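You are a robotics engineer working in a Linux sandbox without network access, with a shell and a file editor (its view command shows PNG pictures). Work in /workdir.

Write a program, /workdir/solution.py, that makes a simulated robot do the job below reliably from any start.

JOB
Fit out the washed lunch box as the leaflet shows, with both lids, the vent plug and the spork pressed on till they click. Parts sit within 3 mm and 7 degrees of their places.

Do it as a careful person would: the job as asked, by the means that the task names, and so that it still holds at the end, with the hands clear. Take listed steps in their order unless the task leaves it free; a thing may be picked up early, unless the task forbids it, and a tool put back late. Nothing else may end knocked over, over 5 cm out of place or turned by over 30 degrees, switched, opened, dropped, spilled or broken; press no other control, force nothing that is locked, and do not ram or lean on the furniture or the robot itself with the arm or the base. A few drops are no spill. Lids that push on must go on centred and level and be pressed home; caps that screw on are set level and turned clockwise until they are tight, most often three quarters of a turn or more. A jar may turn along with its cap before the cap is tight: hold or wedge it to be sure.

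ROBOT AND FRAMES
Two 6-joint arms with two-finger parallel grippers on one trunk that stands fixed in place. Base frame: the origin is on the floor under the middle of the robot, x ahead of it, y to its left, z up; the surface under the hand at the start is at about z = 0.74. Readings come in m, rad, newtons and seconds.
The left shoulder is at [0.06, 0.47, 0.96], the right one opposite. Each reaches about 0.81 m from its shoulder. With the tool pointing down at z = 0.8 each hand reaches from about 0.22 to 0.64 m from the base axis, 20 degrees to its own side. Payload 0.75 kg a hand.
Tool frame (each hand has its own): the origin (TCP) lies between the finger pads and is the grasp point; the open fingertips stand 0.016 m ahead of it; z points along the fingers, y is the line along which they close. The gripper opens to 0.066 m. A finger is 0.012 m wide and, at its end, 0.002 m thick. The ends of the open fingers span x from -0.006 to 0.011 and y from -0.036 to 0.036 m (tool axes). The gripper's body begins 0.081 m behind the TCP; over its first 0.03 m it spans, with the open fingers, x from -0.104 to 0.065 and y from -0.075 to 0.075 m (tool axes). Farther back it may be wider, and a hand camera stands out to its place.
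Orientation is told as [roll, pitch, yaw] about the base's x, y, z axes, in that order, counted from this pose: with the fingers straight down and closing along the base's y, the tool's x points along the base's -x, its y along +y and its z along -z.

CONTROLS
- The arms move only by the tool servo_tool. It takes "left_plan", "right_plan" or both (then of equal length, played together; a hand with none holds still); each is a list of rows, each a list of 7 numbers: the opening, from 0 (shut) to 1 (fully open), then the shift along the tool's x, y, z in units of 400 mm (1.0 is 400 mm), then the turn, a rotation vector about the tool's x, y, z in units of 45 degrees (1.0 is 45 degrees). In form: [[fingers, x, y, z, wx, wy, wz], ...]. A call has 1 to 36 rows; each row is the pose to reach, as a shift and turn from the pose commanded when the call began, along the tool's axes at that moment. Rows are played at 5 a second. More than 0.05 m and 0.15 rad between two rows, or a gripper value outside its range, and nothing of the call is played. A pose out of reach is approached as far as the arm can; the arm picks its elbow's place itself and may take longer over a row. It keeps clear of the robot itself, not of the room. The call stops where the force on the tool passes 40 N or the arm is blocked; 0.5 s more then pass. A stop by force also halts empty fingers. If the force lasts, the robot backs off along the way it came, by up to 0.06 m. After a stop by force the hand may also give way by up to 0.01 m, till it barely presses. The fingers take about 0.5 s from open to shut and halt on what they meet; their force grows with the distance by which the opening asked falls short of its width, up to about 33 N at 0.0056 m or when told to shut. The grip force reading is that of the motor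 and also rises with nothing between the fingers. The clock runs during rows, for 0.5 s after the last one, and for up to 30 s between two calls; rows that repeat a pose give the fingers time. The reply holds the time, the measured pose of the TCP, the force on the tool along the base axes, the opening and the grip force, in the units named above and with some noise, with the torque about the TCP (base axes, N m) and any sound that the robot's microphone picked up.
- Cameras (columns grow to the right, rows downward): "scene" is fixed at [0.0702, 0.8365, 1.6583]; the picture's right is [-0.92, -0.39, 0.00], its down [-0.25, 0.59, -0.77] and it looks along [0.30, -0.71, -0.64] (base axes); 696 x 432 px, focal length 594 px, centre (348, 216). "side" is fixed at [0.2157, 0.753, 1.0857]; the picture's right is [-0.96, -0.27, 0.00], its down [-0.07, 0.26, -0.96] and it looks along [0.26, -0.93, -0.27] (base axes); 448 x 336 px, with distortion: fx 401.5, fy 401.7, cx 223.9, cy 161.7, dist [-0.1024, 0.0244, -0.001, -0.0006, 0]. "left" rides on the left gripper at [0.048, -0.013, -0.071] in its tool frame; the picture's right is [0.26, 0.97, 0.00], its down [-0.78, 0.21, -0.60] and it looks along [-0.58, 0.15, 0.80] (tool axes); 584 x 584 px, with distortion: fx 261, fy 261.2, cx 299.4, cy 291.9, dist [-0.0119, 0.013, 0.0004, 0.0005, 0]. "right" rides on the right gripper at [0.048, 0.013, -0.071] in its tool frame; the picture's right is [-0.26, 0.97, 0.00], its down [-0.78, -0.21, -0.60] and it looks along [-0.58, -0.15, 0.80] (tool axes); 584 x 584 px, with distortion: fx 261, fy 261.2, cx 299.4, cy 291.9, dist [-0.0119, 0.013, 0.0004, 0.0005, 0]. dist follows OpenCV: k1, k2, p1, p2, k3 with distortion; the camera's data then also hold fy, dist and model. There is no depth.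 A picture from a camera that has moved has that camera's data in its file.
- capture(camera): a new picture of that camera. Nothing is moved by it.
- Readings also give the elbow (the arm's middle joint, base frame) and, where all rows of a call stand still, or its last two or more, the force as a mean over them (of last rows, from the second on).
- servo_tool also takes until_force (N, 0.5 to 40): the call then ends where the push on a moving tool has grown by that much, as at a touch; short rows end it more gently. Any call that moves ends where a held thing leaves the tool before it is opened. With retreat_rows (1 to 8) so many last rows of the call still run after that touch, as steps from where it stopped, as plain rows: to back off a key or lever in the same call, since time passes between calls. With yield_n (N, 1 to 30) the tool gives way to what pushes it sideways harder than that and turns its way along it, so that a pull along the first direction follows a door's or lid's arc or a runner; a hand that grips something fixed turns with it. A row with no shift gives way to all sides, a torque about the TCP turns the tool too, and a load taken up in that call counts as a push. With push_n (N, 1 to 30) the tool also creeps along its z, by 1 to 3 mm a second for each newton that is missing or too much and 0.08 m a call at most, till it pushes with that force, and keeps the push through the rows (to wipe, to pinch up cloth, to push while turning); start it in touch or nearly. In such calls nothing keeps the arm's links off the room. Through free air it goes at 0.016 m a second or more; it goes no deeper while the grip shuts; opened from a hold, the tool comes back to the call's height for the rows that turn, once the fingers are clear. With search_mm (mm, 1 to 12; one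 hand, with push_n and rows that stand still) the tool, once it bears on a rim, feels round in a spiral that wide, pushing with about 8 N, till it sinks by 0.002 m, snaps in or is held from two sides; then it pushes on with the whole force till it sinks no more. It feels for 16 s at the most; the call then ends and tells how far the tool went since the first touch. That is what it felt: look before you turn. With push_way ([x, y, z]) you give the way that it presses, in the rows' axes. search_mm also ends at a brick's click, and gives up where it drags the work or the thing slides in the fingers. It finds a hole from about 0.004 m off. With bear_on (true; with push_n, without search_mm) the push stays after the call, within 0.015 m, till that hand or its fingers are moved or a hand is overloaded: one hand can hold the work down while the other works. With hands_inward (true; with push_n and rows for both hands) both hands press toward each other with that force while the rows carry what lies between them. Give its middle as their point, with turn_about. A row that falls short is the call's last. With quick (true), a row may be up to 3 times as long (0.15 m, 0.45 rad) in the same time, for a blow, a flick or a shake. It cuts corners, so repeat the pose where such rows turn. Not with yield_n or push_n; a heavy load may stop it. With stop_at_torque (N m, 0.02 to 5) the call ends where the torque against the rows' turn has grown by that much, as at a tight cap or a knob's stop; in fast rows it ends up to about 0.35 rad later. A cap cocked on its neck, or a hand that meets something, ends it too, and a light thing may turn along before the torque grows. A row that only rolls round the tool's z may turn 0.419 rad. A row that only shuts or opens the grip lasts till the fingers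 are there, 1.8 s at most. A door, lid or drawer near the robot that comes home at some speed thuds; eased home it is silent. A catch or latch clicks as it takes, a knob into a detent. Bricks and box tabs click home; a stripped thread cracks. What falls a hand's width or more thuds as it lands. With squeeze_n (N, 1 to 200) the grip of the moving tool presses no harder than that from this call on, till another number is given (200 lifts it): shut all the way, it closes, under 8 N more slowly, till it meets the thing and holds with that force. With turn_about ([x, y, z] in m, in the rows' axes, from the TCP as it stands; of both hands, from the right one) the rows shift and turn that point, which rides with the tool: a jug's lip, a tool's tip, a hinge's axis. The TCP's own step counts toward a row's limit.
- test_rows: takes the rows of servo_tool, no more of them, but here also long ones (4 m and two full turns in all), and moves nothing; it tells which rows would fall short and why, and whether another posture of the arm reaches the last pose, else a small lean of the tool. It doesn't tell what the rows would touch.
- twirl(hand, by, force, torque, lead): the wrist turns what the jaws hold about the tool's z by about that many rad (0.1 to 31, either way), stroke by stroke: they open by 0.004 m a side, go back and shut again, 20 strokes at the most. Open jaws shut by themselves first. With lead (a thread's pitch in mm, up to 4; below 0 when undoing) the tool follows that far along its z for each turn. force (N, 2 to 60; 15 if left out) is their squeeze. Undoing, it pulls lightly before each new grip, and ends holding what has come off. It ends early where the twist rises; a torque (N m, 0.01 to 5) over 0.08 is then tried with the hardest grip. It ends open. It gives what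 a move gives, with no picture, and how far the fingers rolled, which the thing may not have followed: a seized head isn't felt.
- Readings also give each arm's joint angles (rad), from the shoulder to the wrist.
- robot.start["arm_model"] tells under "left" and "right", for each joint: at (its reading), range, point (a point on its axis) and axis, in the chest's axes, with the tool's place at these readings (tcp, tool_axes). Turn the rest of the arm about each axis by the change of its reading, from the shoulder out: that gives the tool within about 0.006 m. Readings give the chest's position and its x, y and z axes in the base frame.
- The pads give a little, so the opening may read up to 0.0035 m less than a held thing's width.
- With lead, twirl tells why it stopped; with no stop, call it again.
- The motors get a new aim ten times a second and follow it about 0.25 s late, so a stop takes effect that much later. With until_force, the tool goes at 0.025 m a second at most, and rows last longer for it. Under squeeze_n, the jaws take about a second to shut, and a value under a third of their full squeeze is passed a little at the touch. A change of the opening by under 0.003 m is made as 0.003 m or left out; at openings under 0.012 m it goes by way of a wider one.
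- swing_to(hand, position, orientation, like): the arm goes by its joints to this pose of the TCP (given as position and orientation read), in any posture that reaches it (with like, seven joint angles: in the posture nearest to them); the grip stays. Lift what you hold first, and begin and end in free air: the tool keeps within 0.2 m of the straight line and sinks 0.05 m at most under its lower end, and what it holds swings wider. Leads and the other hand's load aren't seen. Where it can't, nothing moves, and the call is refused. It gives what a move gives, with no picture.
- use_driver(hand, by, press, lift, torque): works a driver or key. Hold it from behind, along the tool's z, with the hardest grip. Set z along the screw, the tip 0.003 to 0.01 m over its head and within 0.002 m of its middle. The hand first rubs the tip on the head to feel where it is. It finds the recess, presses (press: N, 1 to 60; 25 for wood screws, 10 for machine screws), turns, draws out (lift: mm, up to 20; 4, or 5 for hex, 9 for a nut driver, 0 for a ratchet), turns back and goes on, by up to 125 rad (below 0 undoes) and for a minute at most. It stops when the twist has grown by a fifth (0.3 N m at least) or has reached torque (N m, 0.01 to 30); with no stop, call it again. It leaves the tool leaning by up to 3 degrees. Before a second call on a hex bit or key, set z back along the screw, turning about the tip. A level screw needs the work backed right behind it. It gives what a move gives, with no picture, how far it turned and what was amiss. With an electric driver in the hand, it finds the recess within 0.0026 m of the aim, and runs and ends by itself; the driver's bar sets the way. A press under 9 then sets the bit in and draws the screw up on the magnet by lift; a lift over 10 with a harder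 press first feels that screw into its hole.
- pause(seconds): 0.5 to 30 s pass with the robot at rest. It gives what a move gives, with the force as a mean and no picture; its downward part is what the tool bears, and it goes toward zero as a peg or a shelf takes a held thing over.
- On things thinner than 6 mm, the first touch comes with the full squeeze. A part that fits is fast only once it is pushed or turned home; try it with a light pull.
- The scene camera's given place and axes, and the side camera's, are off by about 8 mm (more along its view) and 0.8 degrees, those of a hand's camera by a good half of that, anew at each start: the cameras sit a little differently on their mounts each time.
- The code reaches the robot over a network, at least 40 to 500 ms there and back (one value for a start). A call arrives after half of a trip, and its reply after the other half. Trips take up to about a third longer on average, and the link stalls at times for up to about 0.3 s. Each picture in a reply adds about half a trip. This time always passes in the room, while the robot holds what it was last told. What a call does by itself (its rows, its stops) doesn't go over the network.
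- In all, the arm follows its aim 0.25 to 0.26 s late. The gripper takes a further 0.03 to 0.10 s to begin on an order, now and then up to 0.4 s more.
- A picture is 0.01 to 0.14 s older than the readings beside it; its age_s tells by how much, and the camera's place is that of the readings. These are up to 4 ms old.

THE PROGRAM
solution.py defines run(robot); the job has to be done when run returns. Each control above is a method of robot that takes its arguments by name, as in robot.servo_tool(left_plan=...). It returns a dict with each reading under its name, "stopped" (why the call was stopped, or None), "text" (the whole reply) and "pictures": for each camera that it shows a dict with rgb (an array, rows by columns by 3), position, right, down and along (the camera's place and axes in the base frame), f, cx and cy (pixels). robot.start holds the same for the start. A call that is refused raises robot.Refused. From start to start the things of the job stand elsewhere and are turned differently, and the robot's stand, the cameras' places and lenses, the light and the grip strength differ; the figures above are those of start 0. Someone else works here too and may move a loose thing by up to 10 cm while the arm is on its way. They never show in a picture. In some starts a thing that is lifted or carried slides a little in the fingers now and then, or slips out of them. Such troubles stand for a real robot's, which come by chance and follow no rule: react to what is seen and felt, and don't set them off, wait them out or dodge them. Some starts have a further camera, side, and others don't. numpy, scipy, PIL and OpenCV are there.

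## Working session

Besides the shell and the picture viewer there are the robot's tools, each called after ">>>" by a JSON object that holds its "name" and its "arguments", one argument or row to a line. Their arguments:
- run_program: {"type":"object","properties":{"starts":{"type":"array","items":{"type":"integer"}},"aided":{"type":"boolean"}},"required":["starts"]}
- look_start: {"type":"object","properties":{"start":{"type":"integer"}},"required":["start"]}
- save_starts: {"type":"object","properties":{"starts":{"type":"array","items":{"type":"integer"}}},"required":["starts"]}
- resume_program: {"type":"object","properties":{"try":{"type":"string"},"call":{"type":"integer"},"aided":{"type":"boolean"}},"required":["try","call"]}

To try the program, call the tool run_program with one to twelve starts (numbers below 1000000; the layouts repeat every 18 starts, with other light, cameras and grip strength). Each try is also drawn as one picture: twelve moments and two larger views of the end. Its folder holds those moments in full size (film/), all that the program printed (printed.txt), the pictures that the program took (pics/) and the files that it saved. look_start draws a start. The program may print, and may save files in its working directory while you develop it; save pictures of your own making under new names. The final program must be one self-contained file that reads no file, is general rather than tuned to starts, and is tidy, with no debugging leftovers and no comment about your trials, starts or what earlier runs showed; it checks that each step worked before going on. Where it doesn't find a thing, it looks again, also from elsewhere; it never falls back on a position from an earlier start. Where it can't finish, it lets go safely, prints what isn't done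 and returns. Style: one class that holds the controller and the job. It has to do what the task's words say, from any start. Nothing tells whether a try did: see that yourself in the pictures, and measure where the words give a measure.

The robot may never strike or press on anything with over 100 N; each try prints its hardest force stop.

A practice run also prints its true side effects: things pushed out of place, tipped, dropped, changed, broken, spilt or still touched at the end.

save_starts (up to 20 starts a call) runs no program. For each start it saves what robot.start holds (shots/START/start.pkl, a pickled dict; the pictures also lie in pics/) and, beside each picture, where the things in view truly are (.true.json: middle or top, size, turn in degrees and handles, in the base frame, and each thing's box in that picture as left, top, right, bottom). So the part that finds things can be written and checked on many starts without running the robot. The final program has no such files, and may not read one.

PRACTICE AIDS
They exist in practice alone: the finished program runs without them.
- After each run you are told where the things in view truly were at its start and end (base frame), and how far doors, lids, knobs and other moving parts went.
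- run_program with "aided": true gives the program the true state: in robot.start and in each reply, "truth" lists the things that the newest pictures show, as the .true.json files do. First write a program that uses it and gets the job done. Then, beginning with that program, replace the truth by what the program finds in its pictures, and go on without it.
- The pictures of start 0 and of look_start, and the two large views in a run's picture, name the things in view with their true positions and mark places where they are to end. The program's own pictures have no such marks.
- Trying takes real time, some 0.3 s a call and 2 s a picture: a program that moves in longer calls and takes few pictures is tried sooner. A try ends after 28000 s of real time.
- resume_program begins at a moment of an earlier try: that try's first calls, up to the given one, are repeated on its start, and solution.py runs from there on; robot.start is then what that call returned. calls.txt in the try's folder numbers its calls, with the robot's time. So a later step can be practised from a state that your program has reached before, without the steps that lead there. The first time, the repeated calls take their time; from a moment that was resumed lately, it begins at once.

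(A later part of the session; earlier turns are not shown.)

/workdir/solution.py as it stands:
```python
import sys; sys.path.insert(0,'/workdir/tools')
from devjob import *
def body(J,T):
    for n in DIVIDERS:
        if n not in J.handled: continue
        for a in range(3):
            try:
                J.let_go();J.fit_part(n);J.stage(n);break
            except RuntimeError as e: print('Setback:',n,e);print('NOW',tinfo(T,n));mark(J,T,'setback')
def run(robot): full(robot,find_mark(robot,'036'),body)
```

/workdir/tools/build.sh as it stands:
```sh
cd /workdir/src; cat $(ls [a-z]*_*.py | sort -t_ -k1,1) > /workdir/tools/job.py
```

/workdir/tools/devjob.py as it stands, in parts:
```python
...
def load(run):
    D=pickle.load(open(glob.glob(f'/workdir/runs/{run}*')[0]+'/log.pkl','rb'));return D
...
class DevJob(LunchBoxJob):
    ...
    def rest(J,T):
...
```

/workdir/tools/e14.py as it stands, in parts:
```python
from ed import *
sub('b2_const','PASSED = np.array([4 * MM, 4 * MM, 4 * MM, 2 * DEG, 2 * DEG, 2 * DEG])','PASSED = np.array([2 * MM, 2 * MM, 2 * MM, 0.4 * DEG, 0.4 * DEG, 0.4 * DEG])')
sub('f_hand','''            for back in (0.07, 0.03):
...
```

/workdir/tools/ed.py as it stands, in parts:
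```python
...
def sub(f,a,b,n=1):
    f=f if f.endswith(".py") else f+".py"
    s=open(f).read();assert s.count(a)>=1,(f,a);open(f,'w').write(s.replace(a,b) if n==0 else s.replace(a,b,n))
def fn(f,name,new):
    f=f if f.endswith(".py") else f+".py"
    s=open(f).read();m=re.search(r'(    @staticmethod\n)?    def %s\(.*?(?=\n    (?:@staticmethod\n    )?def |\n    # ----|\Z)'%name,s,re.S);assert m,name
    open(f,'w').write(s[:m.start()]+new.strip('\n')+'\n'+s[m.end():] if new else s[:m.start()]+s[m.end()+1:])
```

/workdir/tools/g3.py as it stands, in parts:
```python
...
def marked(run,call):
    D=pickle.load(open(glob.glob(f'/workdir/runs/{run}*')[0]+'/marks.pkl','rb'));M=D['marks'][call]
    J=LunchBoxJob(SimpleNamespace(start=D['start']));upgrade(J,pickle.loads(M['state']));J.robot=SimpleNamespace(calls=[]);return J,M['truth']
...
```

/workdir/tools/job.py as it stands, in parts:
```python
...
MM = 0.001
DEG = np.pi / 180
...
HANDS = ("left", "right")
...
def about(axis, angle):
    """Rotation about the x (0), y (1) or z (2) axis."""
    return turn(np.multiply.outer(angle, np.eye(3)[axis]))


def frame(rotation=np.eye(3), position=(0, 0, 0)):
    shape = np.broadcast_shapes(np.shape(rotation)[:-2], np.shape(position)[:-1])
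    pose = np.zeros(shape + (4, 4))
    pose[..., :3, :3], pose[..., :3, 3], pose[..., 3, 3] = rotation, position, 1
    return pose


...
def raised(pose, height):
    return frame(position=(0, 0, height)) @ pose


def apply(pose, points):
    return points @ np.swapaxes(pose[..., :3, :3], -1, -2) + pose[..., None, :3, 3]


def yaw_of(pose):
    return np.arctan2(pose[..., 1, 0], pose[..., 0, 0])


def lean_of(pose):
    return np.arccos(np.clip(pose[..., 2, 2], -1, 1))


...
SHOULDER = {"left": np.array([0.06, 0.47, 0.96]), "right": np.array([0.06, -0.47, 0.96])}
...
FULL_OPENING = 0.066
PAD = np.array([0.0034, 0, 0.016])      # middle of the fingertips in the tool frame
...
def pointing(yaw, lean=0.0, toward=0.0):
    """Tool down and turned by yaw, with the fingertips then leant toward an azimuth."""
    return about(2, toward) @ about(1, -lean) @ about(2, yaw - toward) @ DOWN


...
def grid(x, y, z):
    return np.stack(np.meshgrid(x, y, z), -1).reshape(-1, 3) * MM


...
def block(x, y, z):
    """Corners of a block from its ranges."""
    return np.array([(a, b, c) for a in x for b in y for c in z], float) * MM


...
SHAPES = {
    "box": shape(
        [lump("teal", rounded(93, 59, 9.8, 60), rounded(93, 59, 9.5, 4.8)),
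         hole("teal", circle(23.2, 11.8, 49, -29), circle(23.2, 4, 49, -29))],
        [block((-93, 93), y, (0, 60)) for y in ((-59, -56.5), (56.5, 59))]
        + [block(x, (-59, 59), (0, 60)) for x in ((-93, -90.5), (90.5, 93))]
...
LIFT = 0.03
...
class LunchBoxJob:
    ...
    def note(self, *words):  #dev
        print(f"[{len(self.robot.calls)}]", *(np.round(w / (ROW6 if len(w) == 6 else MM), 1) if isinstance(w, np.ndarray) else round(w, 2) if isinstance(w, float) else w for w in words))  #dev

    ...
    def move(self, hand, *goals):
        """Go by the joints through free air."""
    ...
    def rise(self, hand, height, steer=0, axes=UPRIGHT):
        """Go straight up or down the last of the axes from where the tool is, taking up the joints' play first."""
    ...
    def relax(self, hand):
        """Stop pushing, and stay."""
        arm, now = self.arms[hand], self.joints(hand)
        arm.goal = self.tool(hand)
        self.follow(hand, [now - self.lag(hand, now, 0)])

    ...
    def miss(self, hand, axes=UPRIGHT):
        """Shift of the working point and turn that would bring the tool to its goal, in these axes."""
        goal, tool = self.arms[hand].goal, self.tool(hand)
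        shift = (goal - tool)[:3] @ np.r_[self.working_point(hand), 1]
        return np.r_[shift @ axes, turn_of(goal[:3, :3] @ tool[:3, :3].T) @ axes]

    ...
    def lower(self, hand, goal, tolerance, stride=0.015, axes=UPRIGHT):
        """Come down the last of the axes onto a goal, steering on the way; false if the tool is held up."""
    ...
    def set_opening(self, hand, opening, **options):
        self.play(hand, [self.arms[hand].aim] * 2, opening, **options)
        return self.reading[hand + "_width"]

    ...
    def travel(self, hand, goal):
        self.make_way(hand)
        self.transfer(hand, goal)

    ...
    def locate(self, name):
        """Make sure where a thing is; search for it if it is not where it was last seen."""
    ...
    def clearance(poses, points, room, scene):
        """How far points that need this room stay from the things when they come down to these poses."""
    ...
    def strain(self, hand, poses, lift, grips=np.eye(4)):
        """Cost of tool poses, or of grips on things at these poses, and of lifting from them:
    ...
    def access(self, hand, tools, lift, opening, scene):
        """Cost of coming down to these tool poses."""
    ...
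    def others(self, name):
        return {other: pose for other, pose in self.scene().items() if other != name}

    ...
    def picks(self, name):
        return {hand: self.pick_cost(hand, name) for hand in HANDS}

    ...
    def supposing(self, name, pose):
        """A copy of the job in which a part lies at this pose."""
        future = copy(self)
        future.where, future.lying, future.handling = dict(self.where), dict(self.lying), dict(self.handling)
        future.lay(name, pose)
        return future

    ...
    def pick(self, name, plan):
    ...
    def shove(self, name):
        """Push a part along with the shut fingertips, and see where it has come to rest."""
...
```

```bash
cd /workdir; cat src/f_hand.py
```

```text
    # ------------------------------------------------------------ handling

    def track(self, view, name, radius=0.012):
        """Update a thing's pose from a picture, searching within the radius; tells whether it is there."""
        pose = self.at_rest(name)
        fit = unmoved = self.fit(view, name, pose, UNMOVED)
        if radius and (fit.support < 0.9 or fit.count < 80):
            fits = [self.search(view, name, pose, radius)]
            if max(fit.support, fits[0].support) < 0.8:
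                fits += [self.fit(view, name, level(x * MM, y * MM, 0) @ pose) for x in (-5, 5) for y in (-5, 5)]
            fit = max([unmoved] + fits, key=lambda fit: fit.merit + 4 * (fit is unmoved))
        self.note("track", name, fit.count, fit.support, step_of(inv(self.scene()[name]) @ fit.pose), fit.doubt, fit.bleed, "" if fit is unmoved else "wide")  #dev
        if not self.credible(name, fit):
            return False
        self.record(name, fit.pose)
        return True

    def turned_round(self, view, name):
        """Tell the ends of a part apart by where its colour shows; true if they had been mistaken."""
        if SHAPES[name].symmetry != 360 or name == "box" or self.has_fallen(name):
            return False
        pieces, pose = SHAPES[name].pieces, self.scene()[name]
        flipped = self.fit(view, name, pose @ frame(about(2, np.pi))).pose
        evidence = (2 * ramp(self.colour_map(view, pieces[0].colour, True), 0.1, 0.6) - 1) * (1 - view.fingers)
        scores = [np.sum(evidence * self.paint(view, [apply(inv(self.camera(view)) @ each, piece.points)
                                                      for piece in pieces if piece.colour == pieces[0].colour]))
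                  for each in (pose, flipped)]
        self.note("flip", float(scores[0] - scores[1]))  #dev
        if scores[1] < scores[0] + 10:
            return False
        self.record(name, flipped)
        return True

    def check_grip(self, view, jostled=False):
        """Measure how the held thing lies in the fingers; tells whether it has slid or tilted there."""
        arm, tool = self.arms[view.hand], self.true_pose(view.hand, view.joints)
        pads, believed, fresh = tool @ frame(position=PAD - (0, 0, 0.003)), tool @ inv(arm.grip), not arm.in_view
        if not self.holds(view.hand):
            raise RuntimeError(f"the {arm.held} has slipped out of the fingers")

        def refit(drop, tilt, spread, reaches):
            start = raised(pads, -drop * MM) @ frame(about(1, tilt * DEG))
            fit = self.fit(view, arm.held, start @ inv(pads) @ believed, spread, pivot=start, reaches=reaches)
            fit.merit = fit.count * fit.support * (1 - 0.003 * abs(drop) - 0.005 * abs(tilt) - 0.05 * (drop * tilt != 0))
            return fit

        fit = steady = refit(0, 0, PICKED, (7, 4, 2.5)) if fresh else refit(0, 0, IN_HAND, (3, 2.5))
        if steady.support < 0.8:
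            tilts = (0, -4, 4, -8, 8, -14, 14, -22, 22) if jostled or steady.support < 0.4 else (0,)
            best = max((refit(drop, tilt, PICKED if fresh else SLIPPED, (4, 2.5))
                        for drop in (0, 3, 6, 9, 12, -3, -6) for tilt in tilts), key=lambda fit: fit.merit)
            slip = step_of(inv(pads) @ best.pose @ inv(believed) @ pads)
            self.note("  other", best.count, best.support, slip)  #dev
            if (best.support > max(0.7, steady.support + 0.1) and best.count > max(0.75 * arm.in_view, steady.count)
                    and (fresh or norm(slip[:3]) > 2.5 * MM or abs(slip[4]) > 3 * DEG)):
                fit = best
        self.note("grip", arm.held, steady.count, steady.support, steady.step, steady.bleed, "" if fit is steady else "SLID")  #dev
        if fit.support < 0.25:
            raise RuntimeError(f"the {arm.held} lies askew in the fingers")
        if fit.support > 0.7 and (fresh or fit is not steady or norm(fit.step[3:]) > 0.9 * DEG):
            spin = 0 if SHAPES[arm.held].symmetry else yaw_of(inv(believed) @ fit.pose)
            arm.grip, arm.in_view = frame(about(2, spin)) @ inv(fit.pose) @ tool, fit.count
        return fit is not steady

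    def holds(self, hand):
        return self.reading[hand + "_width"] > 0.8 * MM

    def straddle(self, hand, name, grip):
        """Bring the open fingers down on both sides of a thing; returns the tool's goal."""
        goal, how = self.where[name] @ grip, self.handling[name]
        self.travel(hand, raised(goal, SAFE_HEIGHT - goal[2, 3]))
        self.set_opening(hand, how.width + how.gap)
        self.move(hand, raised(goal, LIFT))
        view = self.look(hand)
        if not self.track(view, name) or self.turned_round(view, name):
            raise RuntimeError(f"the {name} does not lie as expected")
        goal = self.where[name] @ grip
        self.approach(hand, raised(goal, LIFT - 0.012), 2 * MM)
        if not self.lower(hand, goal, 1 * MM) and self.miss(hand)[2] < -0.0035 - abs(goal[2, 1]) * how.gap / 2:
            raise RuntimeError(f"the fingers do not get down beside the {name}")
        if how.sink:
            self.lower(hand, raised(goal, -how.sink), 3 * MM, 0.002)
        else:
            self.relax(hand)
        return goal

    def close_on(self, hand, name, grip, goal):
        """Shut the fingers, which are meant to be at the goal, and take the thing to be held with this grip."""
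        arm, how = self.arms[hand], self.handling[name]
        along = (inv(goal) @ self.tool(hand))[:3, 3] * (1, 0, 1)
        width = self.set_opening(hand, 0)
        tilt = turn_of((inv(goal) @ self.tool(hand))[:3, :3])[1]
        self.note("closed", width / MM, np.r_[along], tilt / DEG, self.reading[hand + "_gripper_force"])  #dev
        if abs(width - how.width + MM) > 2 * MM + how.sink / 3:
            raise RuntimeError(f"the fingers did not close on the {name}")
        arm.held, arm.grip, arm.in_view = name, grip @ frame(about(1, tilt), along), 0

    def pick(self, name, plan):
        hand, arm = plan.hand, self.arms[plan.hand]
        self.lying[name] = self.lying.get(name, np.eye(4)) @ inv(self.where[name]) @ plan.source
        self.where[name] = plan.source
        self.handled.add(name)
        goal = self.straddle(hand, name, plan.grip)
        self.close_on(hand, name, plan.grip, goal)
        arm.source = self.where.pop(name)
        self.rise(hand, LIFT)
        arm.goal = raised(goal, LIFT)
        self.check_grip(self.look(hand))

    def draw_back(self, hand, opening):
        """Open the fingers in free air, and draw the tool back along its own axis."""
        self.set_opening(hand, opening)
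        self.rise(hand, 0.07, axes=self.tool(hand)[:3, :3] @ DOWN)
        self.arms[hand].goal = self.tool(hand)

    def pass_on(self, name, plan):
        """Hold out a divider that is held by its edges, and take it by its tab with the other hand."""
        giver, taker, opening = self.arms[plan.hand], self.arms[plan.taker], HANDLING[name].width + 0.025
        self.carry(plan.hand, plan.meeting)
        self.check_grip(self.look(plan.hand))
        self.set_opening(plan.taker, opening)
        grip = plan.turned @ plan.new_grip
        try:
            self.move(plan.taker, *(self.scene()[name] @ grip @ frame(position=(0, 0, -back)) for back in (0.07, 0.035)))
            fit = self.search(self.look(plan.taker), name, self.scene()[name], 0.012, spread=PASSED)
            self.note("passed", fit.count, fit.support, step_of(inv(self.scene()[name]) @ fit.pose), fit.doubt, self.miss(plan.taker))  #dev
            if fit.support < 0.4:
                raise RuntimeError(f"the {name} is not seen in the other hand")
            goal = fit.pose @ grip
            if not self.lower(plan.taker, goal, 1 * MM, 0.01, goal[:3, :3] @ DOWN):
                raise RuntimeError(f"the fingers do not get round the {name}")
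            self.relax(plan.taker)
            self.handling[name] = HANDLING[name]
            self.close_on(plan.taker, name, plan.new_grip, goal)
        except RuntimeError:
            self.handling[name] = RIGHTING[name]
            self.draw_back(plan.taker, opening)
            raise
        giver.held = giver.grip = None
        spots, cost = self.free_spots(name, self.where["box"], 360)
        taker.source = spots[np.argmin(cost + self.access(plan.taker, spots @ taker.grip, LIFT, opening, self.others(name)))]
        self.draw_back(plan.hand, RIGHTING[name].width + RIGHTING[name].release)
        self.make_way(plan.taker)
        self.check_grip(self.look(plan.taker))

    def carry(self, hand, target):
        """Take the held thing over the top of everything to above the target, turning it on the way."""
        arm, shoulder = self.arms[hand], SHOULDER[hand]
        start, goal = arm.goal, target @ arm.grip
        height = max(SAFE_HEIGHT - 0.02, goal[2, 3] + 0.012)
        first, last = (self.joints_for(hand, pose) for pose in (start, goal))
        swing = yaw_of(goal[:, 1:]) - yaw_of(start[:, 1:])
        tilt = turn_of(about(2, swing) @ start[:3, :3] @ goal[:3, :3].T)
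        rough = (last - first)[0] - (last - first)[5]
        swing = rough + wrap(swing - rough)
        share = np.linspace(0, 1, 4 + int(max(abs(swing), norm(tilt)) / 0.2))
        ends = [complex(*(pose[:2, 3] - shoulder[:2])) for pose in (start, goal)]
        spots = ends[0] * (ends[1] / ends[0]) ** share
        poses = frame(about(2, swing * (share - 1)) @ turn(np.outer(1 - share, tilt)) @ goal[:3, :3],
                      np.c_[spots.real + shoulder[0], spots.imag + shoulder[1], np.full(len(share), height)])
        self.make_way(hand)
        self.move(hand, *(self.within_reach(hand, pose) for pose in poses))

    def track_veiled_box(self, view, afresh):
        """Update the box's pose from its outline, which shows faintly through the held lid."""
        seen_from, box = inv(self.camera(view)) @ self.scene()["lid"], flatten(self.where["box"], TABLE)
        opaque = self.paint(view, [apply(seen_from, piece.points) for piece in SHAPES["lid"].pieces])
        view.fingers = view.fingers | cv2.dilate(opaque, np.ones((21, 21), np.uint8))
        shifts = (0, -5 * MM, 5 * MM) if afresh else (0,)
        fit = max((self.fit_pieces(view, VEILED_BOX, box @ level(x, y, 0), STANDING if afresh else UNMOVED,
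                                   self.others("box"), reaches=(8 if afresh else 4, 4, 2.5))
                   for x in shifts for y in shifts), key=lambda fit: fit.merit)
        self.note("veiled", fit.count, fit.support, step_of(inv(self.where["box"]) @ fit.pose), fit.doubt, fit.bleed)  #dev
        if not self.credible("box", fit) or fit.doubt[:2].max() > 0.6 * MM:
            return False
        self.where["box"] = fit.pose
        return True

    def beacon(self):
        """The thing by which the box is located."""
        return "lid" if "lid" in self.fitted else "box"

    def sight(self, hand, afresh=False, jostled=False):
        """Look at the held part and its host; tells whether the part has slid in the fingers.
        Close to its place the part may hide the host."""
        view, name = self.look(hand), self.arms[hand].held
        slid, host = self.check_grip(view, jostled), self.beacon()
        close = (self.scene()[name] - self.seat_pose(name))[2, 3] < SEATS[name].stops[0] - 0.008
        if name == "lid":
            seen = close or self.track_veiled_box(view, afresh) or not afresh
        else:
            seen = self.track(view, host, 0 if close else 0.03 if afresh else 0.012) or close
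        if not seen:
            raise RuntimeError(f"the {host} is not where it was")
        return slid

    def line_up(self, hand, offset, height, tolerance, jostled=False):
        """Hold the part at this height over its place, as the camera sees the two."""
        arm = self.arms[hand]
        for _ in range(4):
            self.approach(hand, raised(self.seat_pose(arm.held) @ offset, height) @ arm.grip, tolerance)
            self.sight(hand, jostled=jostled)
            arm.goal = raised(self.seat_pose(arm.held) @ offset, height) @ arm.grip
            miss = self.miss(hand)
            self.note("line up", height / MM, miss)  #dev
            if norm(miss[:2]) < 2.5 * tolerance and norm(miss[3:]) < 3 * DEG:
                self.lower(hand, arm.goal, tolerance)
                return
        raise RuntimeError(f"the {arm.held} does not line up with its place")

    def height_over_seat(self, hand):
        """How far the held part's underside is above its place; a tilt counts for a little,
        as the part may give in the fingers."""
        name = self.arms[hand].held
        corners = grid((-500, 500), (-500, 500), 0) * SHAPES[name].size
        heights = apply(inv(self.seat_pose(name)) @ self.scene()[name], corners)[:, 2]
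        return min(heights.max(), heights.mean() + 0.0012 + 0.1 * (name in DIVIDERS))

    def slide_in(self, hand, offset, jostled):
        """Bring the part down to its place, looking on the way; tells whether it got there."""
        arm, place = self.arms[hand], SEATS[self.arms[hand].held]

        def goal(height, skew=0.0):
            return raised(self.seat_pose(arm.held) @ offset @ frame(about(2, skew)), height) @ arm.grip

        if place.skew:
            skew = max((-place.skew, place.skew), key=lambda skew: self.slack(hand, goal(place.stops[0], skew)))
            self.line_up(hand, offset @ frame(about(2, skew)), place.stops[0], 1 * MM, jostled)
            if not self.lower(hand, goal(place.stops[1], skew), 1 * MM, 0.005) or self.sight(hand):
                return False
            self.move(hand, goal(place.stops[1]))
            if self.sight(hand):
                return False
            self.lower(hand, goal(place.stops[1]), 0.6 * MM, 0.003)
            if self.lower(hand, goal(0.03), 1.5 * MM, 0.003):
                self.lower(hand, goal(place.drop or -0.008), 3 * MM, 0.005)
        else:
            self.line_up(hand, offset, place.stops[0], 1.5 * MM, jostled)
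            self.line_up(hand, offset, place.stops[1], 0.7 * MM)
            self.lower(hand, goal(-0.008), 3 * MM, 0.003)
            self.check_grip(self.look(hand), jostled=True)
        self.note("sunk", self.height_over_seat(hand) / MM, step_of(inv(self.seat_pose(arm.held) @ offset) @ self.scene()[arm.held]))  #dev
        return self.height_over_seat(hand) < place.within

    def press(self, hand, most, travel):
        """Push straight down, harder and harder, till it clicks or the tool has sunk too far."""
        arm, snaps, start = self.arms[hand], self.snaps, self.tool(hand)[2, 3]
        give = -jacobian(hand, self.joints(hand), self.working_point(hand))[2] / STIFFNESS
        for _ in range(16):
            wanted = most - self.reading[hand + "_wrist_force"][2]
            if self.snaps > snaps or wanted < 1 or self.tool(hand)[2, 3] < start - travel:
                break
            if not self.follow(hand, [arm.aim + min(wanted, 5 if wanted > 12 else 3) * give]):
                break
            self.note("  press", self.miss(hand), self.reading[hand + "_wrist_force"])  #dev
        self.relax(hand)

    def release(self, hand):
        """Let go and draw the hand up."""
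        arm, how = self.arms[hand], self.handling[self.arms[hand].held]
        self.relax(hand)
        arm.held = arm.grip = None
        self.set_opening(hand, how.width + how.release)
        self.rise(hand, 0.045)
        arm.goal = raised(arm.goal, 0.045)

    def push_home(self, name):
        """Press with the shut fingertips on the top of a part that has entered its place."""
        tools = self.scene()[name] @ PRESSING[name]
        costs = {hand: self.access(hand, tools, LIFT, 0, self.others(name)) + 8 * ramp(-tools[:, 2, 2], 1, 0.7)
                 + 0.2 * norm(tools - self.arms[hand].goal, axis=(1, 2)) for hand in HANDS}
        hand = min(costs, key=lambda hand: costs[hand].min())
        if np.isinf(costs[hand].min()):
            raise RuntimeError(f"the {name} cannot be pressed")
        arm, spot, snaps = self.arms[hand], PRESSING[name][costs[hand].argmin()], self.snaps
        self.set_opening(hand, 0)
        self.travel(hand, raised(self.scene()[name] @ spot, LIFT))
        if not self.track(self.look(hand), self.beacon()):
            raise RuntimeError(f"the {self.beacon()} is not where it was")
        goal = self.scene()[name] @ spot
        self.approach(hand, raised(goal, 0.009), 1 * MM)
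        self.lower(hand, raised(goal, -0.008 - SEATS[name].drop), 3 * MM, 0.003)
        if self.miss(hand)[2] < -0.012 - SEATS[name].drop - SEATS[name].within:
            raise RuntimeError(f"something is in the way over the {name}")
        self.press(hand, 38 if SEATS[name].clicks else 10, 0.006)
        self.rise(hand, LIFT)
        arm.goal = raised(goal, LIFT)
        if self.snaps > snaps:
            self.clicked.add(name)

    def click_in(self, hand):
        """Press the held part on; tells whether it has clicked, or is deep enough to stay by itself."""
        snaps = self.snaps
        self.press(hand, 34, self.height_over_seat(hand) + 0.003)
        if self.snaps == snaps:
            self.check_grip(self.look(hand), jostled=True)
        return self.snaps > snaps or self.height_over_seat(hand) < 0.0045

    def insert(self, hand, name, turned):
        place, snaps = SEATS[name], self.snaps
        for attempt, (x, y) in enumerate(((0, 0), (0, 0), (0, 1.5), (0, -1.5), (1.5, 0), (-1.5, 0))):
            if not attempt or name == "lid":
                hover = raised(self.seat_pose(name) @ turned, place.stops[0])
                aside = 0.04 * (hover @ self.arms[hand].grip)[:3, 0] * (1, 1, 0) * (name == "lid")
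                self.carry(hand, frame(position=aside) @ hover)
                self.sight(hand, afresh=True, jostled=attempt > 0)
            entered = self.slide_in(hand, level(x * MM, y * MM, 0) @ turned, attempt > 0)
            if self.snaps > snaps or (entered and (not place.clicks or self.click_in(hand))):
                break
            self.note("BLOCKED")  #dev
            self.rise(hand, place.stops[0] + 0.008 - (self.scene()[name] - self.seat_pose(name))[2, 3])
        else:
            raise RuntimeError(f"the {name} does not go into its place")
        self.release(hand)
        self.fitted[name] = inv(self.where["box"]) @ self.seat_pose(name)
        if self.snaps > snaps:
            self.clicked.add(name)
        self.note("snaps", self.snaps - snaps)  #dev

    def measure(self, name, roll=0.0):
        """Look how a part lies in its place; tells whether it is there. A divider, which may have
        jammed in its guides, is looked at from the side."""
        seat, jams = self.seat_pose(name), [(0, 0)]
        target = seat[:3, 3] + (0, 0, 0.03)
        hand = min(HANDS, key=lambda hand: norm(target - self.arms[hand].goal[:3, 3]))
        if name in DIVIDERS:
            outward = target - SHOULDER[hand]
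            target = target - 0.08 * np.sign(outward @ seat[:3, 1]) * np.cos(roll) * seat[:3, 1]
            roll = wrap(2 * (yaw_of(seat) - np.arctan2(outward[1], outward[0]))) / 2
            jams += [(height, tilt) for height in (3, 6, 9, 12, 16) for tilt in (0, -5, 5)]
        view = self.look_at(hand, target, 0.17, roll=roll)
        if not self.track(view, self.beacon(), 0.03):
            raise RuntimeError(f"the {self.beacon()} is not where it was")
        seat = self.seat_pose(name)
        fits = [self.fit(view, name, raised(seat, height * MM) @ frame(about(1, tilt * DEG)),
                         GUIDED if name in DIVIDERS else SEATED, reaches=(4, 3, 2.5)) for height, tilt in jams]
        if name not in DIVIDERS:
            fits.append(self.search(view, name, seat, 0.015, spread=SEATED * (4, 4, 1, 1, 1, 3)))
        fit = max(fits, key=lambda fit: fit.merit * (1.15 if fit is fits[0] else 1))
        self.note("measure", name, fits[0].count, fits[0].support, fit.count, fit.support, step_of(inv(seat) @ fit.pose), fit.doubt)  #dev
        if fit.support < 0.4 or fit.count < 12:
            return False
        if name not in self.clicked:
            self.fitted[name] = inv(self.where["box"]) @ fit.pose
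        return True

    def is_near_seat(self, name, shift, height, angle):
        """Whether a part is within this shift, height and angle of its place."""
        offsets = inv(self.seat_pose(name) @ SHAPES[name].turns) @ self.scene()[name]
        twist = abs(yaw_of(offsets)).min() if SHAPES[name].symmetry else 0
        return (norm(offsets[0, :2, 3]) < shift and abs(offsets[0, 2, 3]) < height
                and np.hypot(twist, lean_of(offsets[0])) < angle)

    def set_down(self, hand, target):
        """Lower the held thing from above the target till it rests, and let it go."""
        name, goal = self.arms[hand].held, target @ self.arms[hand].grip
        self.approach(hand, raised(goal, 0.008), 2 * MM)
        self.lower(hand, raised(goal, -0.008), 4 * MM, 0.003)
        self.release(hand)
        self.lay(name, target)

    def shift(self, name, target, plan):
        """Take a thing to another place on the table, and see where it has come to rest."""
        self.pick(name, plan)
        self.carry(plan.hand, target @ plan.turn)
        self.check_grip(self.look(plan.hand))
        self.set_down(plan.hand, target @ plan.turn)
        if name in RIGHTING or not self.track(self.look(plan.hand), name):
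            self.locate(name)

    def shove(self, name):
        """Push a part along with the shut fingertips, and see where it has come to rest."""
        plan = self.plan_shoving(name)
        if not plan:
            raise RuntimeError(f"there is no way to move the {name}")
        self.note("===== shove", name, plan.hand, plan.cost, plan.start[:3, 3], plan.shifts[-1][:3, 3], lean_of(plan.start) / DEG)  #dev
        hand, start = plan.hand, raised(plan.start, -plan.sink)
        self.set_opening(hand, 0)
        self.travel(hand, raised(plan.start, LIFT))
        self.handled.add(name)
        if self.lower(hand, plan.start, 2 * MM):
            self.lower(hand, start, 4 * MM, 0.003)
            self.move(hand, *(plan.shifts @ start))
            self.note("  shoved", self.miss(hand), self.reading[hand + "_wrist_force"])  #dev
            self.where[name] = plan.shifts[-1] @ self.where[name]
        self.relax(hand)
        self.rise(hand, LIFT)
        self.arms[hand].goal = self.tool(hand)
        self.set_opening(hand, FULL_OPENING / 2)
        self.locate(name)

    def tow(self, plan):
        """Draw the rack along by a divider that stands between its pegs."""
        hand, arm, how = plan.hand, self.arms[plan.hand], self.handling[plan.name]
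        self.straddle(hand, plan.name, plan.grip)
        start = self.where[plan.name]
        width = self.set_opening(hand, 0)
        self.note("tow", width / MM, plan.way / MM, plan.yaw / DEG)  #dev
        if self.holds(hand):
            self.rise(hand, 0.004)
            for share in (0.25, 0.5, 0.75, 1):
                self.move(hand, start @ level(0, share * plan.way, 0.004, share * plan.yaw) @ plan.grip)
                self.note("  towed", self.miss(hand), self.reading[hand + "_wrist_force"])  #dev
            self.lower(hand, raised(arm.goal, -0.004), 4 * MM, 0.003)
            shift = flatten(self.tool(hand) @ inv(plan.grip), start[2, 3]) @ inv(start)
            self.where.update({name: shift @ self.where[name] for name in (*self.racked(), "rack")})
        self.relax(hand)
        self.set_opening(hand, how.width + how.gap)
        self.rise(hand, LIFT)
        arm.goal = raised(arm.goal, LIFT)
```

```bash
cd /workdir; cat src/g_job.py; cat tools/g5.py tools/g3.py; cat tools/devjob.py; cat tools/stub.py tools/lf.sh
```

```text
    # ------------------------------------------------------------ the job

    def bring_rack_in_reach(self):
        for _ in range(2):
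            if "rack" not in self.where or self.rack_cost(np.eye(4)) < 5:
                return
            for name in ("rack", *self.racked()):
                self.locate(name)
            self.rack_home = self.where["rack"] if self.rack_home is None else self.rack_home
            plan = self.plan_towing()
            if not plan:
                return
            self.tow(plan)

    def put_aside(self, name, box):
        """Take a part to a spot that is handy for going on with it, and clear of the box's place."""
        spot, plan = (self.righting_place if self.has_fallen(name) else self.resting_place)(name, box)
        if not plan:
            return self.shove(name)
        self.note("===== aside", name, plan.hand, plan.cost, spot[:3, 3], lean_of(spot) / DEG, lean_of(plan.grip) / DEG)  #dev
        self.shift(name, spot, plan)

    def arrange(self):
        """Bring the rack and the box to where the arms can work with them."""
        self.bring_rack_in_reach()
        place, in_the_way = self.work_place()
        if place is None:
            return
        for name in in_the_way:
            self.locate(name)
            self.put_aside(name, place)
        self.locate("box")
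        plan = self.plan("box", place, LIFT, self.picks("box"))
        if not plan:
            raise RuntimeError("the box is out of reach")
        self.shift("box", place, plan)

    def prepare(self, name):
        """Plan how to fit a part, standing it up and moving it or the box first where that is needed."""
        for _ in range(3):
            if self.has_fallen(name):
                plan = self.plan_passing(name) if name in DIVIDERS else None
                if plan:
                    return plan
                self.put_aside(name, self.where["box"])
        if self.has_fallen(name):
            raise RuntimeError(f"the {name} does not stay upright")
        plan = self.plan_fitting(name)
        if name in SMALL_PARTS and (not plan or plan.cost > 6):
            self.put_aside(name, self.where["box"])
            if self.has_fallen(name):
                raise RuntimeError(f"the {name} has fallen over")
            plan = self.plan_fitting(name)
        if not plan:
            self.arrange()
            plan = self.plan_fitting(name)
        if not plan:
            raise RuntimeError(f"the {name} is out of reach")
        return plan

    def sits(self, name):
        return name in self.clicked if SEATS[name].clicks else self.is_near_seat(name, 2.5 * MM, 2.5 * MM, 5 * DEG)

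    def has_entered(self, name):
        return name in PRESSING and self.is_near_seat(name, 3.5 * MM, SEATS[name].within + 2 * MM, 10 * DEG)

    def fit_part(self, name):
        """Put a part in, press it home where that is needed, and see that it sits."""
        if name not in self.fitted:
            self.locate(name)
            if self.sits(name) or self.has_entered(name):
                self.fitted[name] = inv(self.where["box"]) @ self.where.pop(name)
        if name not in self.fitted:
            plan = self.prepare(name)
            self.note("=====", name, plan.hand, plan.cost, np.degrees(np.arcsin(plan.grip[2, 0])))  #dev
            self.pick(name, plan)
            if self.has_fallen(name):
                self.pass_on(name, plan)
            self.insert(next(hand for hand in HANDS if self.arms[hand].held), name, plan.turn)
        for pushes in range(3):
            if not (self.measure(name) or self.measure(name, np.pi) or name in self.clicked):
                break
            if self.sits(name):
                self.fitted[name] = inv(self.where["box"]) @ self.seat_pose(name)
                self.done.append(name)
                return
            if pushes == 2 or not self.has_entered(name):
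                break
            self.push_home(name)
        self.lay(name, self.where["box"] @ self.fitted.pop(name))
        raise RuntimeError(f"the {name} does not sit in its place")

    def let_go(self):
        """After a setback, draw the hands up, and put back what is still held."""
        for hand, arm in self.arms.items():
            if arm.held and not self.holds(hand):
                name, arm.held = arm.held, None
                self.lay(name, flatten(self.tool(hand) @ inv(arm.grip), TABLE))
            if not arm.held:
                self.set_opening(hand, min(self.reading[hand + "_width"] + 0.01, FULL_OPENING))
            if self.tool(hand)[2, 3] < SAFE_HEIGHT - 0.04:
                self.rise(hand, 0.04)
                arm.goal = self.tool(hand)
            if arm.held:
                self.carry(hand, arm.source)
                self.set_down(hand, arm.source)

    def persist(self, step, *arguments):
        for attempt in range(7):
            try:
                if attempt:
                    self.let_go()
                    self.locate(self.beacon())
                return step(*arguments)
            except (RuntimeError, self.robot.Refused) as setback:
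                print(f"Setback: {setback}")
                if "is not to be found" in str(setback): raise  #dev
        raise RuntimeError("too many setbacks")

    def run(self):
        try:
            self.survey()
            self.stage("survey")  #dev
            self.persist(self.arrange)
            self.stage("arrange")  #dev
            for name in SEATS:
                self.persist(self.fit_part, name)
                self.stage(name)  #dev
            print("The lunch box is fitted out.")
        except (RuntimeError, self.robot.Refused) as trouble:
            print(f"Given up, {trouble}. Not done:", ", ".join(name for name in SEATS if name not in self.done))
        self.withdraw()

    def withdraw(self):
        """Get both hands empty and clear of the table."""
        for _ in range(3):
            try:
                self.let_go()
                for hand in HANDS:
                    self.transfer(hand, PARKED[hand])
                return
            except (RuntimeError, self.robot.Refused) as setback:
                print(f"Setback: {setback}")
from g3 import *
for run,call,n in (('039_start4',139,'long divider'),):
    M=pickle.load(open(f'../runs/{run}/marks.pkl','rb'))['marks'];call=min(k for k,m in M.items() if m['label']=='setback');print(call)
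    J,t=marked(run,call);t0=time.time();p=J.plan_shoving(n);print(time.time()-t0,J.where[n],p)
"""offline: plan passing with the true pose guessed"""
from devjob import *
def marked(run,call):
    D=pickle.load(open(glob.glob(f'/workdir/runs/{run}*')[0]+'/marks.pkl','rb'));M=D['marks'][call]
    J=LunchBoxJob(SimpleNamespace(start=D['start']));upgrade(J,pickle.loads(M['state']));J.robot=SimpleNamespace(calls=[]);return J,M['truth']
if __name__=='__main__':
  for run,call,n in (('036_start11',160,'long divider'),('036_start15',135,'long divider'),('036_start15',156,'short divider'),('036_start9',213,'long divider'),('036_start13',202,'short divider')):
    J,tr=marked(run,call);t=tr[n]
    for tilt in (90,-90):
      for flip in (0,180):
        J.lay(n,level(*t['centre'][:2],TABLE,(t['yaw']+flip)*DEG)@resting(n,tilt*DEG));t0=time.time();p=J.plan_passing(n)
        print(run,n,tilt,flip,round(time.time()-t0,2),[c.min().round(1) for c in J.picks(n).values()],p and (p.hand,round(p.cost,1),p.grip[:3,3]/MM,round(np.degrees(np.arcsin(p.grip[0,2]))),round(np.degrees(np.arcsin(p.new_grip[0,2]))),p.meeting[:3,3]/MM,round(yaw_of(p.meeting)/DEG),round(lean_of(p.meeting)/DEG),joints_of(p.hand,p.meeting@p.grip),joints_of(p.taker,p.meeting@p.turned@p.new_grip)))
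"""logging wrapper used while developing"""
import sys,pickle,traceback,time
sys.path.insert(0,'/workdir/tools')
from off import *
class Tap:
    def __init__(s,robot): s.r=robot;s.start=robot.start;s.Refused=robot.Refused;s.calls=[];s.truth={t['name']:t for t in robot.start.get('truth',[])};s.job=None;s.marks={}
    def __getattr__(s,n):
        def f(**kw):
            r=getattr(s.r,n)(**kw);rec=dict(r);J=s.job
            for t in r.get('truth') or []: s.truth[t['name']]=t
            if rec.get('pictures'):
                rec['pictures']={k:{**p,'rgb':cv2.imencode('.png',p['rgb'])[1]} for k,p in rec['pictures'].items()}
            st=state(J) if J is not None and n=='capture' else None
            s.calls.append((n,kw,rec,st));return r
        return f
    def true(s,name): return tpose(list(s.truth.values()),name)
def state(J): return pickle.dumps({k:v for k,v in vars(J).items() if k not in('robot','views','mapped','maps') and not callable(v) and not(k=='reading' and v is J.robot.start)})
def upgrade(J,st):
    vars(J).update(st)
    J.handling={n:(RIGHTING if len(h.grips)!=len(HANDLING[n].grips) else HANDLING)[n] for n,h in J.handling.items()}
    for n,z in st.get('feet',{}).items(): J.lying.setdefault(n,raised(np.eye(4),z))
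def mark(J,T,label):
    J.reading=T.pause(seconds=.5);T.calls[-1]=T.calls[-1][:3]+(state(J),);print('MARK',label,len(T.calls))
    T.marks[len(T.calls)]=dict(state=T.calls[-1][3],truth=dict(T.truth),label=label);pickle.dump(dict(start=T.start,marks=T.marks),open('marks.pkl','wb'))
def devrun(robot,body,cls=None,resume=None):
    T=Tap(robot)
    if resume:
        D=pickle.load(open(glob.glob(f'/workdir/runs/{resume[0]}*')[0]+'/marks.pkl','rb'));M=D['marks'][resume[1]]
        J=(cls or LunchBoxJob)(SimpleNamespace(start=D['start']));J.robot=T;upgrade(J,pickle.loads(M['state']));T.start=D['start']
        T.calls=[('old',{},{},None)]*resume[1];T.truth={**M['truth'],**T.truth};T.marks={k:m for k,m in D['marks'].items() if k<=resume[1]}
    else: J=(cls or LunchBoxJob)(T)
    T.job=J
    try: body(J,T)
    except BaseException: traceback.print_exc(file=sys.stdout)
    finally: pickle.dump(dict(start=T.start,calls=T.calls,arms=J.arms,where=J.where),open('log.pkl','wb'))
def compare(J,T):
    G=J.where['box']@inv(T.true('box'))
    for n in SHAPES:
        t=T.true(n)
        if t is None: continue
        if n not in J.where: print('  MISSING',n);continue
        d=inv(G@t)@J.where[n];s=SHAPES[n].symmetry
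        print('  %s %s yaw %.1f'%(n,(d[:3,3]/MM).round(1),((yaw_of(d)/DEG+s/2)%s-s/2) if s else 0),end=';')
    print()
def load(run):
    D=pickle.load(open(glob.glob(f'/workdir/runs/{run}*')[0]+'/log.pkl','rb'));return D
def shots(D): return [i for i,c in enumerate(D['calls']) if c[0]=='capture']
def viewat(D,i,final=False):
    """job state and view at call i"""
    J=LunchBoxJob(SimpleNamespace(start=D['start']));n,kw,rec,st=D['calls'][i];st=pickle.loads(st)
    if isinstance(st,dict): upgrade(J,st)
    else: J.arms,J.where,rd=st;J.reading=rd or J.reading
    if final:
        for h in HANDS: J.arms[h].errors=D['arms'][h].errors
    h=kw['camera'];p=dict(rec['pictures'][h]);p['rgb']=cv2.imdecode(p['rgb'],1)
    return J,J.view_of(h,p,J.reading[h+'_width']),rec.get('truth')
def trace(D):
    """commanded and measured joints after every motion call"""
    J=LunchBoxJob(SimpleNamespace(start=D['start']));aim={h:J.read_pose(h) for h in HANDS};out=[]
    for i,(n,kw,rec,st) in enumerate(D['calls']):
        if n=='capture':continue
        J.reading=rec
        if n=='servo_tool':
            h=[k for k in kw if k.endswith('_plan')][0][:-5];aim[h]=aim[h]@nudge(np.array(kw[h+'_plan'][-1][1:])*ROW_UNITS)
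            if rec['stopped']:aim[h]=J.read_pose(h)
            out.append(SimpleNamespace(i=i,h=h,cmd=joints_of(h,aim[h]),q=J.joints(h),aim=aim[h],pose=J.read_pose(h),rec=rec,rows=len(kw[h+'_plan'])))
    return out
np.set_printoptions(precision=1,suppress=True,linewidth=200)
def rel(T,name,host='box'):
    t=next(t for t in T.truth.values() if t['name']==TN.get(name,name));d=inv(T.true(host))@T.true(name);print('TRUE',name,d[:3,3]/MM,round(yaw_of(d)/DEG),'tilt',t['tilt'],t['foot_top_z'])
class DevJob(LunchBoxJob):
    def stage(s,label):
        T=s.robot
        if T.truth:
            if label=='survey': compare(s,T)
            elif label in SEATS:
                try: rel(T,label,'lid' if SEATS[label].host=='lid' else 'box')
                except Exception as e: print('no truth',e)
        mark(s,T,label)
def find_mark(robot,*runs):
    for f in sorted(f for r in runs for f in glob.glob(f'/workdir/runs/{r}*/marks.pkl')):
        for k,m in pickle.load(open(f,'rb'))['marks'].items():
            r=pickle.loads(m['state']).get('reading')
            if r and np.allclose(r['left_position']+r['right_position'],list(robot.start['left_position'])+list(robot.start['right_position']),atol=1e-3): return f.split('/')[-2],k
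    raise SystemExit('no mark')
def full(robot,resume=None,body=None):
    import contextlib
    def rest(J,T):
        if not resume: return J.run()
        J.survey=lambda:None
        if resume[2:]!=('arrange',): J.arrange0=J.arrange
        first=J.persist
        def persist(step,*a):
            if step.__name__=='arrange' and resume[2:]!=('arrange',): return
            if a and a[0] in J.fitted and (not SEATS[a[0]].clicks or a[0] in J.clicked): return
            return first(step,*a)
        J.persist=persist;J.run()
    with open('full.txt','w',buffering=1) as f, contextlib.redirect_stdout(f): devrun(robot,body or rest,DevJob,resume and resume[:2])
    print(''.join(l for l in open('full.txt') if l.startswith(('Setback','Given','The lunch','Trace')))[-400:])
def drop_in_carry(J,hand,target,row):
    """practice: let go in mid carry"""
    arm=J.arms[hand];name=arm.held;play=J.play
    def cut(h,path,opening=None,**o):
        if h!=hand or len(path)<4: return play(h,path,opening,**o)
        k=min(row if row>=1 else int(row*len(path)),len(path)-1);batch=np.array(path[:k+2]);w=J.reading[h+'_width']
        rows=[[0 if i<k-1 else min((w+.012)/FULL_OPENING,1),*(step_of(s)/ROW_UNITS).tolist()] for i,s in enumerate(inv(tool_pose(h,arm.aim))@tool_pose(h,batch))]
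        J.reading=J.robot.servo_tool(**{h+'_plan':rows+rows[-1:]*2});arm.aim=batch[-1];arm.goal=J.tool(h);J.play=play
        J.set_opening(h,0);print('DROPPED',name,'row',k,'of',len(path));raise RuntimeError('dropped on purpose')
    J.play=cut
    try: LunchBoxJob.carry(J,hand,target)
    finally: del J.play
def tinfo(T,name):
    t=next(t for t in T.truth.values() if t['name']==TN.get(name,name));return {k:v for k,v in t.items() if k not in('name','box','size')}
import sys; sys.path.insert(0,'/workdir/tools')
from devjob import *
def run(robot): full(robot)
for r in "$@"; do echo "#### $r"; grep -E "MARK|measure|Setback|SLID|BLOCKED|TRUE|=====|sunk|closed|STOPPED|heard|tow |Given|Trace|Error" /workdir/runs/$r/full.txt | cut -c1-${W:-150}; done
```

```bash
cd /workdir/tools; cat > g6.py <<'E'
from g3 import *
run,n='039_start4','long divider'
M=pickle.load(open(f'../runs/{run}/marks.pkl','rb'))['marks'];call=min(k for k,m in M.items() if m['label']=='setback');print(call)
J,t=marked(run,call);self=J;name=n
np.set_printoptions(precision=3)
print({k:(v[:3,3],round(yaw_of(v)/DEG),round(lean_of(v)/DEG)) for k,v in J.scene().items()})
pose, scene, plans = self.where[name], self.others(name), []
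low, high = SHAPES[name].solids[:, 0].min(0), SHAPES[name].solids[:, 1].max(0)
body = grid(*np.linspace(*SHAPES[name].solids[0], 12).T / MM)
corners, middle = apply(pose, block(*np.c_[low, high] / MM)), apply(pose, body).mean(0)
leans, towards = np.mgrid[0:46:15, 0:360:45].reshape(2, -1) * DEG
for way in yaw_of(pose) + np.arange(4) * np.pi / 2:
    along = about(2, way)[:, 0]
    shifts = frame(position=np.outer(np.linspace(0, SHOVE, 5), along))
    gaps = self.clearance(shifts @ pose, body, 0, scene)
    print(way/DEG,gaps,apply(inv(self.table_edge) @ shifts[-1], middle[None])[0, 0])
    tip = middle + along * (((corners - middle) @ along).min() - 0.008)
    tip[2] = max(middle[2] - 0.006, apply(pose, body)[:, 2].min() + 0.003)
    tools = np.concatenate([frame(pointing(way + yaw, leans, towards), tip) for yaw in (-np.pi / 2, np.pi / 2)])
    tools = tools @ frame(position=-PAD)
    for hand in HANDS:
        print(hand,tip,self.access(hand, tools, LIFT, 0, self.scene()).min(),self.access(hand, shifts[1:, None] @ tools, LIFT, 0, scene).max(0).min(), self.strain(hand,tools,LIFT).min())
E
PYTHONPATH=. python g6.py; ls ../runs/039_start4 ../runs/039_start4/film | head -40
```

```text
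../runs/039_start4:
calls.txt
film
film.png
full.txt
log.pkl
marks.pkl
pics
printed.txt
solution.py

../runs/039_start4/film:
00_0s.png
01_23s.png
02_43s.png
03_74s.png
04_125s.png
05_147s.png
06_185s.png
07_222s.png
08_282s.png
09_350s.png
10_409s.png
11_502s.pngTraceback (most recent call last):
  File "/workdir/tools/g6.py", line 1, in <module>
    from g3 import *
  File "/workdir/tools/g3.py", line 2, in <module>
    from devjob import *
  File "/workdir/tools/devjob.py", line 4, in <module>
    from off import *
  File "/workdir/tools/off.py", line 3, in <module>
    from job import *
  File "/workdir/tools/job.py", line 10, in <module>
    import cv2
ModuleNotFoundError: No module named 'cv2'
```

```bash
cd /workdir/tools; echo $PYTHONPATH; python g6.py
```

```text
140
{'pot': (array([0.446, 0.288, 0.74 ]), 0, 0), 'pot lid': (array([0.354, 0.151, 0.74 ]), -6, 0), 'ice pack': (array([0.311, 0.261, 0.74 ]), -24, 0), 'lid': (array([ 0.639, -0.348,  0.74 ]), 79, 0), 'plug': (array([ 0.286, -0.069,  0.74 ]), -6, 0), 'spork': (array([ 0.423, -0.308,  0.752]), -65, 0), 'rack': (array([0.533, 0.182, 0.74 ]), -83, 0), 'box': (array([0.385, 0.028, 0.74 ]), 45, 0), 'short divider': (array([0.417, 0.061, 0.74 ]), -135, 0), 'long divider': (array([0.526, 0.155, 0.751]), -107, 51)}
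-106.87002087133325 [-0.002 -0.001 -0.001 -0.001  0.   ] 0.28220331777390134
left [0.558 0.212 0.757] inf inf 0.0
right [0.558 0.212 0.757] inf inf inf
-16.870020871333256 [-0.002 -0.005 -0.005  0.     0.   ] 0.35703334224036865
left [0.514 0.159 0.757] inf inf 0.0
right [0.514 0.159 0.757] inf inf inf
73.12997912866675 [-0.002 -0.006 -0.008 -0.005 -0.008] 0.3170274996877125
left [0.521 0.09  0.757] 2.253137033612404 2.9826986771145223 1.537182867790806
right [0.521 0.09  0.757] inf inf 82.48130411643196
163.12997912866675 [-0.002 -0.006 -0.005 -0.008 -0.003] 0.24219747522124524
left [0.57  0.142 0.757] inf inf 2.8556212557765157
right [0.57  0.142 0.757] inf inf inf
```

View /workdir/runs/039_start4/film/11_502s.png

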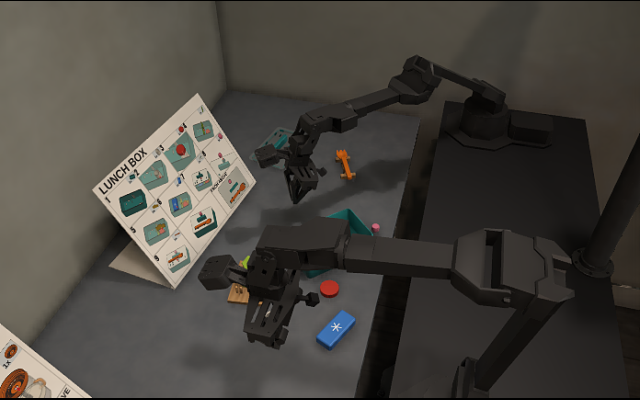

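```bash
cd /workdir; cp -r src src_ctx10; cd tools; cat ed.py; cat > e20.py <<'E'
from ed import *
fn('e_plan','plan_shoving','''    def plan_dragging(self, name):
        """How to drag a part that cannot be gripped, with the fingertips on its top, to where that is easier; or None."""
        pose, scene, plans = self.where[name], self.others(name), []
        body = grid(*np.linspace(*SHAPES[name].solids[0], 15).T / MM)
        points = apply(pose, body)
        top = np.r_[points[:, :2].mean(0), points[norm(points[:, :2] - points[:, :2].mean(0), axis=1) < 0.004, 2].max()]
        yaws, leans, towards = np.mgrid[0:360:45, 0:46:15, 0:360:45].reshape(3, -1) * DEG
        tools = frame(pointing(yaws, leans, towards), top) @ frame(position=-PAD)
        for way in yaw_of(pose) + np.arange(0, 360, 30) * DEG:
            shifts = frame(position=np.outer(np.linspace(0, DRAG, 5), about(2, way)[:, 0]))
            gaps, end = self.clearance(shifts @ pose, body, 0, scene), shifts[-1] @ np.r_[top, 1]
            if gaps.min() < min(gaps[0], 0) - 0.002 or (inv(self.table_edge) @ end)[0] < 0.04:
                continue
            after = min(30, *(pick.min() for pick in self.supposing(name, shifts[-1] @ pose).picks(name).values()))
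            for hand in HANDS:
                costs = self.access(hand, shifts[::2, None] @ tools, LIFT, 0, scene).max(0)
                plans.append(SimpleNamespace(
                    hand=hand, path=shifts @ tools[costs.argmin()], end=shifts[-1] @ pose,
                    cost=costs.min() + after + 20 * norm(end[:3] - SHOULDER[hand]) - 100 * min(gaps[-1], 0.04)))
        return min((plan for plan in plans if np.isfinite(plan.cost)), key=lambda plan: plan.cost, default=None)
''')
fn('f_hand','shove','''    def drag(self, name):
        """Slide a part along under the shut fingertips, and see where it has come to rest."""
        plan = self.plan_dragging(name)
        if not plan:
            raise RuntimeError(f"there is no way to move the {name}")
        self.note("===== drag", name, plan.hand, plan.cost, plan.path[0, :3, 3], plan.path[-1, :3, 3], lean_of(plan.path[0]) / DEG)  #dev
        hand, arm = plan.hand, self.arms[plan.hand]
        self.set_opening(hand, 0)
        self.travel(hand, raised(plan.path[0], LIFT))
        self.handled.add(name)
        self.lower(hand, raised(plan.path[0], 0.006), 2 * MM)
        self.lower(hand, raised(plan.path[0], -0.006), 4 * MM, 0.003)
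        self.note("  on top", self.miss(hand), self.reading[hand + "_wrist_force"])  #dev
        for pose in raised(plan.path[1:], -0.01 - self.miss(hand)[2]):
            self.move(hand, pose)
            self.note("  dragged", self.miss(hand), self.reading[hand + "_wrist_force"])  #dev
        self.where[name] = plan.end
        self.relax(hand)
        self.rise(hand, LIFT)
        arm.goal = raised(arm.goal, LIFT)
        self.set_opening(hand, FULL_OPENING)
        self.locate(name)
''')
sub('g_job','self.shove(name)','self.drag(name)')
sub('b2_const','SHOVE =','DRAG =')
E
python e20.py; sh build.sh; cat > g5.py <<'E'
from g3 import *
np.set_printoptions(precision=3)
for run,n in (('039_start4','long divider'),):
    M=pickle.load(open(f'../runs/{run}/marks.pkl','rb'))['marks'];call=min(k for k,m in M.items() if m['label']=='setback');print(call)
    J,t=marked(run,call);t0=time.time();p=J.plan_dragging(n);print(time.time()-t0,J.where[n][:3,3],p and (p.hand,p.cost,p.path[0],p.path[-1][:3,3]))
E
python g5.py
```

```text
import re,os
os.chdir('/workdir/src')
def sub(f,a,b,n=1):
    f=f if f.endswith(".py") else f+".py"
    s=open(f).read();assert s.count(a)>=1,(f,a);open(f,'w').write(s.replace(a,b) if n==0 else s.replace(a,b,n))
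def fn(f,name,new):
    f=f if f.endswith(".py") else f+".py"
    s=open(f).read();m=re.search(r'(    @staticmethod\n)?    def %s\(.*?(?=\n    (?:@staticmethod\n    )?def |\n    # ----|\Z)'%name,s,re.S);assert m,name
    open(f,'w').write(s[:m.start()]+new.strip('\n')+'\n'+s[m.end():] if new else s[:m.start()]+s[m.end()+1:])
140
0.1192474365234375 [0.526 0.155 0.751] ('left', np.float64(43.14663900619548), array([[-0.683,  0.707,  0.183,  0.539],
       [ 0.683,  0.707, -0.183,  0.152],
       [-0.259,  0.   , -0.966,  0.783],
       [ 0.   ,  0.   ,  0.   ,  1.   ]]), array([0.522, 0.094, 0.783]))
```

```bash
cd /workdir; sed -i "s/find_mark(robot,'036')/find_mark(robot,'039','036')/" solution.py; cp solution.py tools/stub_div.py; grep -c . runs/039_start4/calls.txt; sed -n 139,142p runs/039_start4/calls.txt | cut -c1-150
```

```text
305
139 244.6 s capture
140 251.2 s pause
141 252.5 s servo_tool
142 254.4 s servo_tool
```

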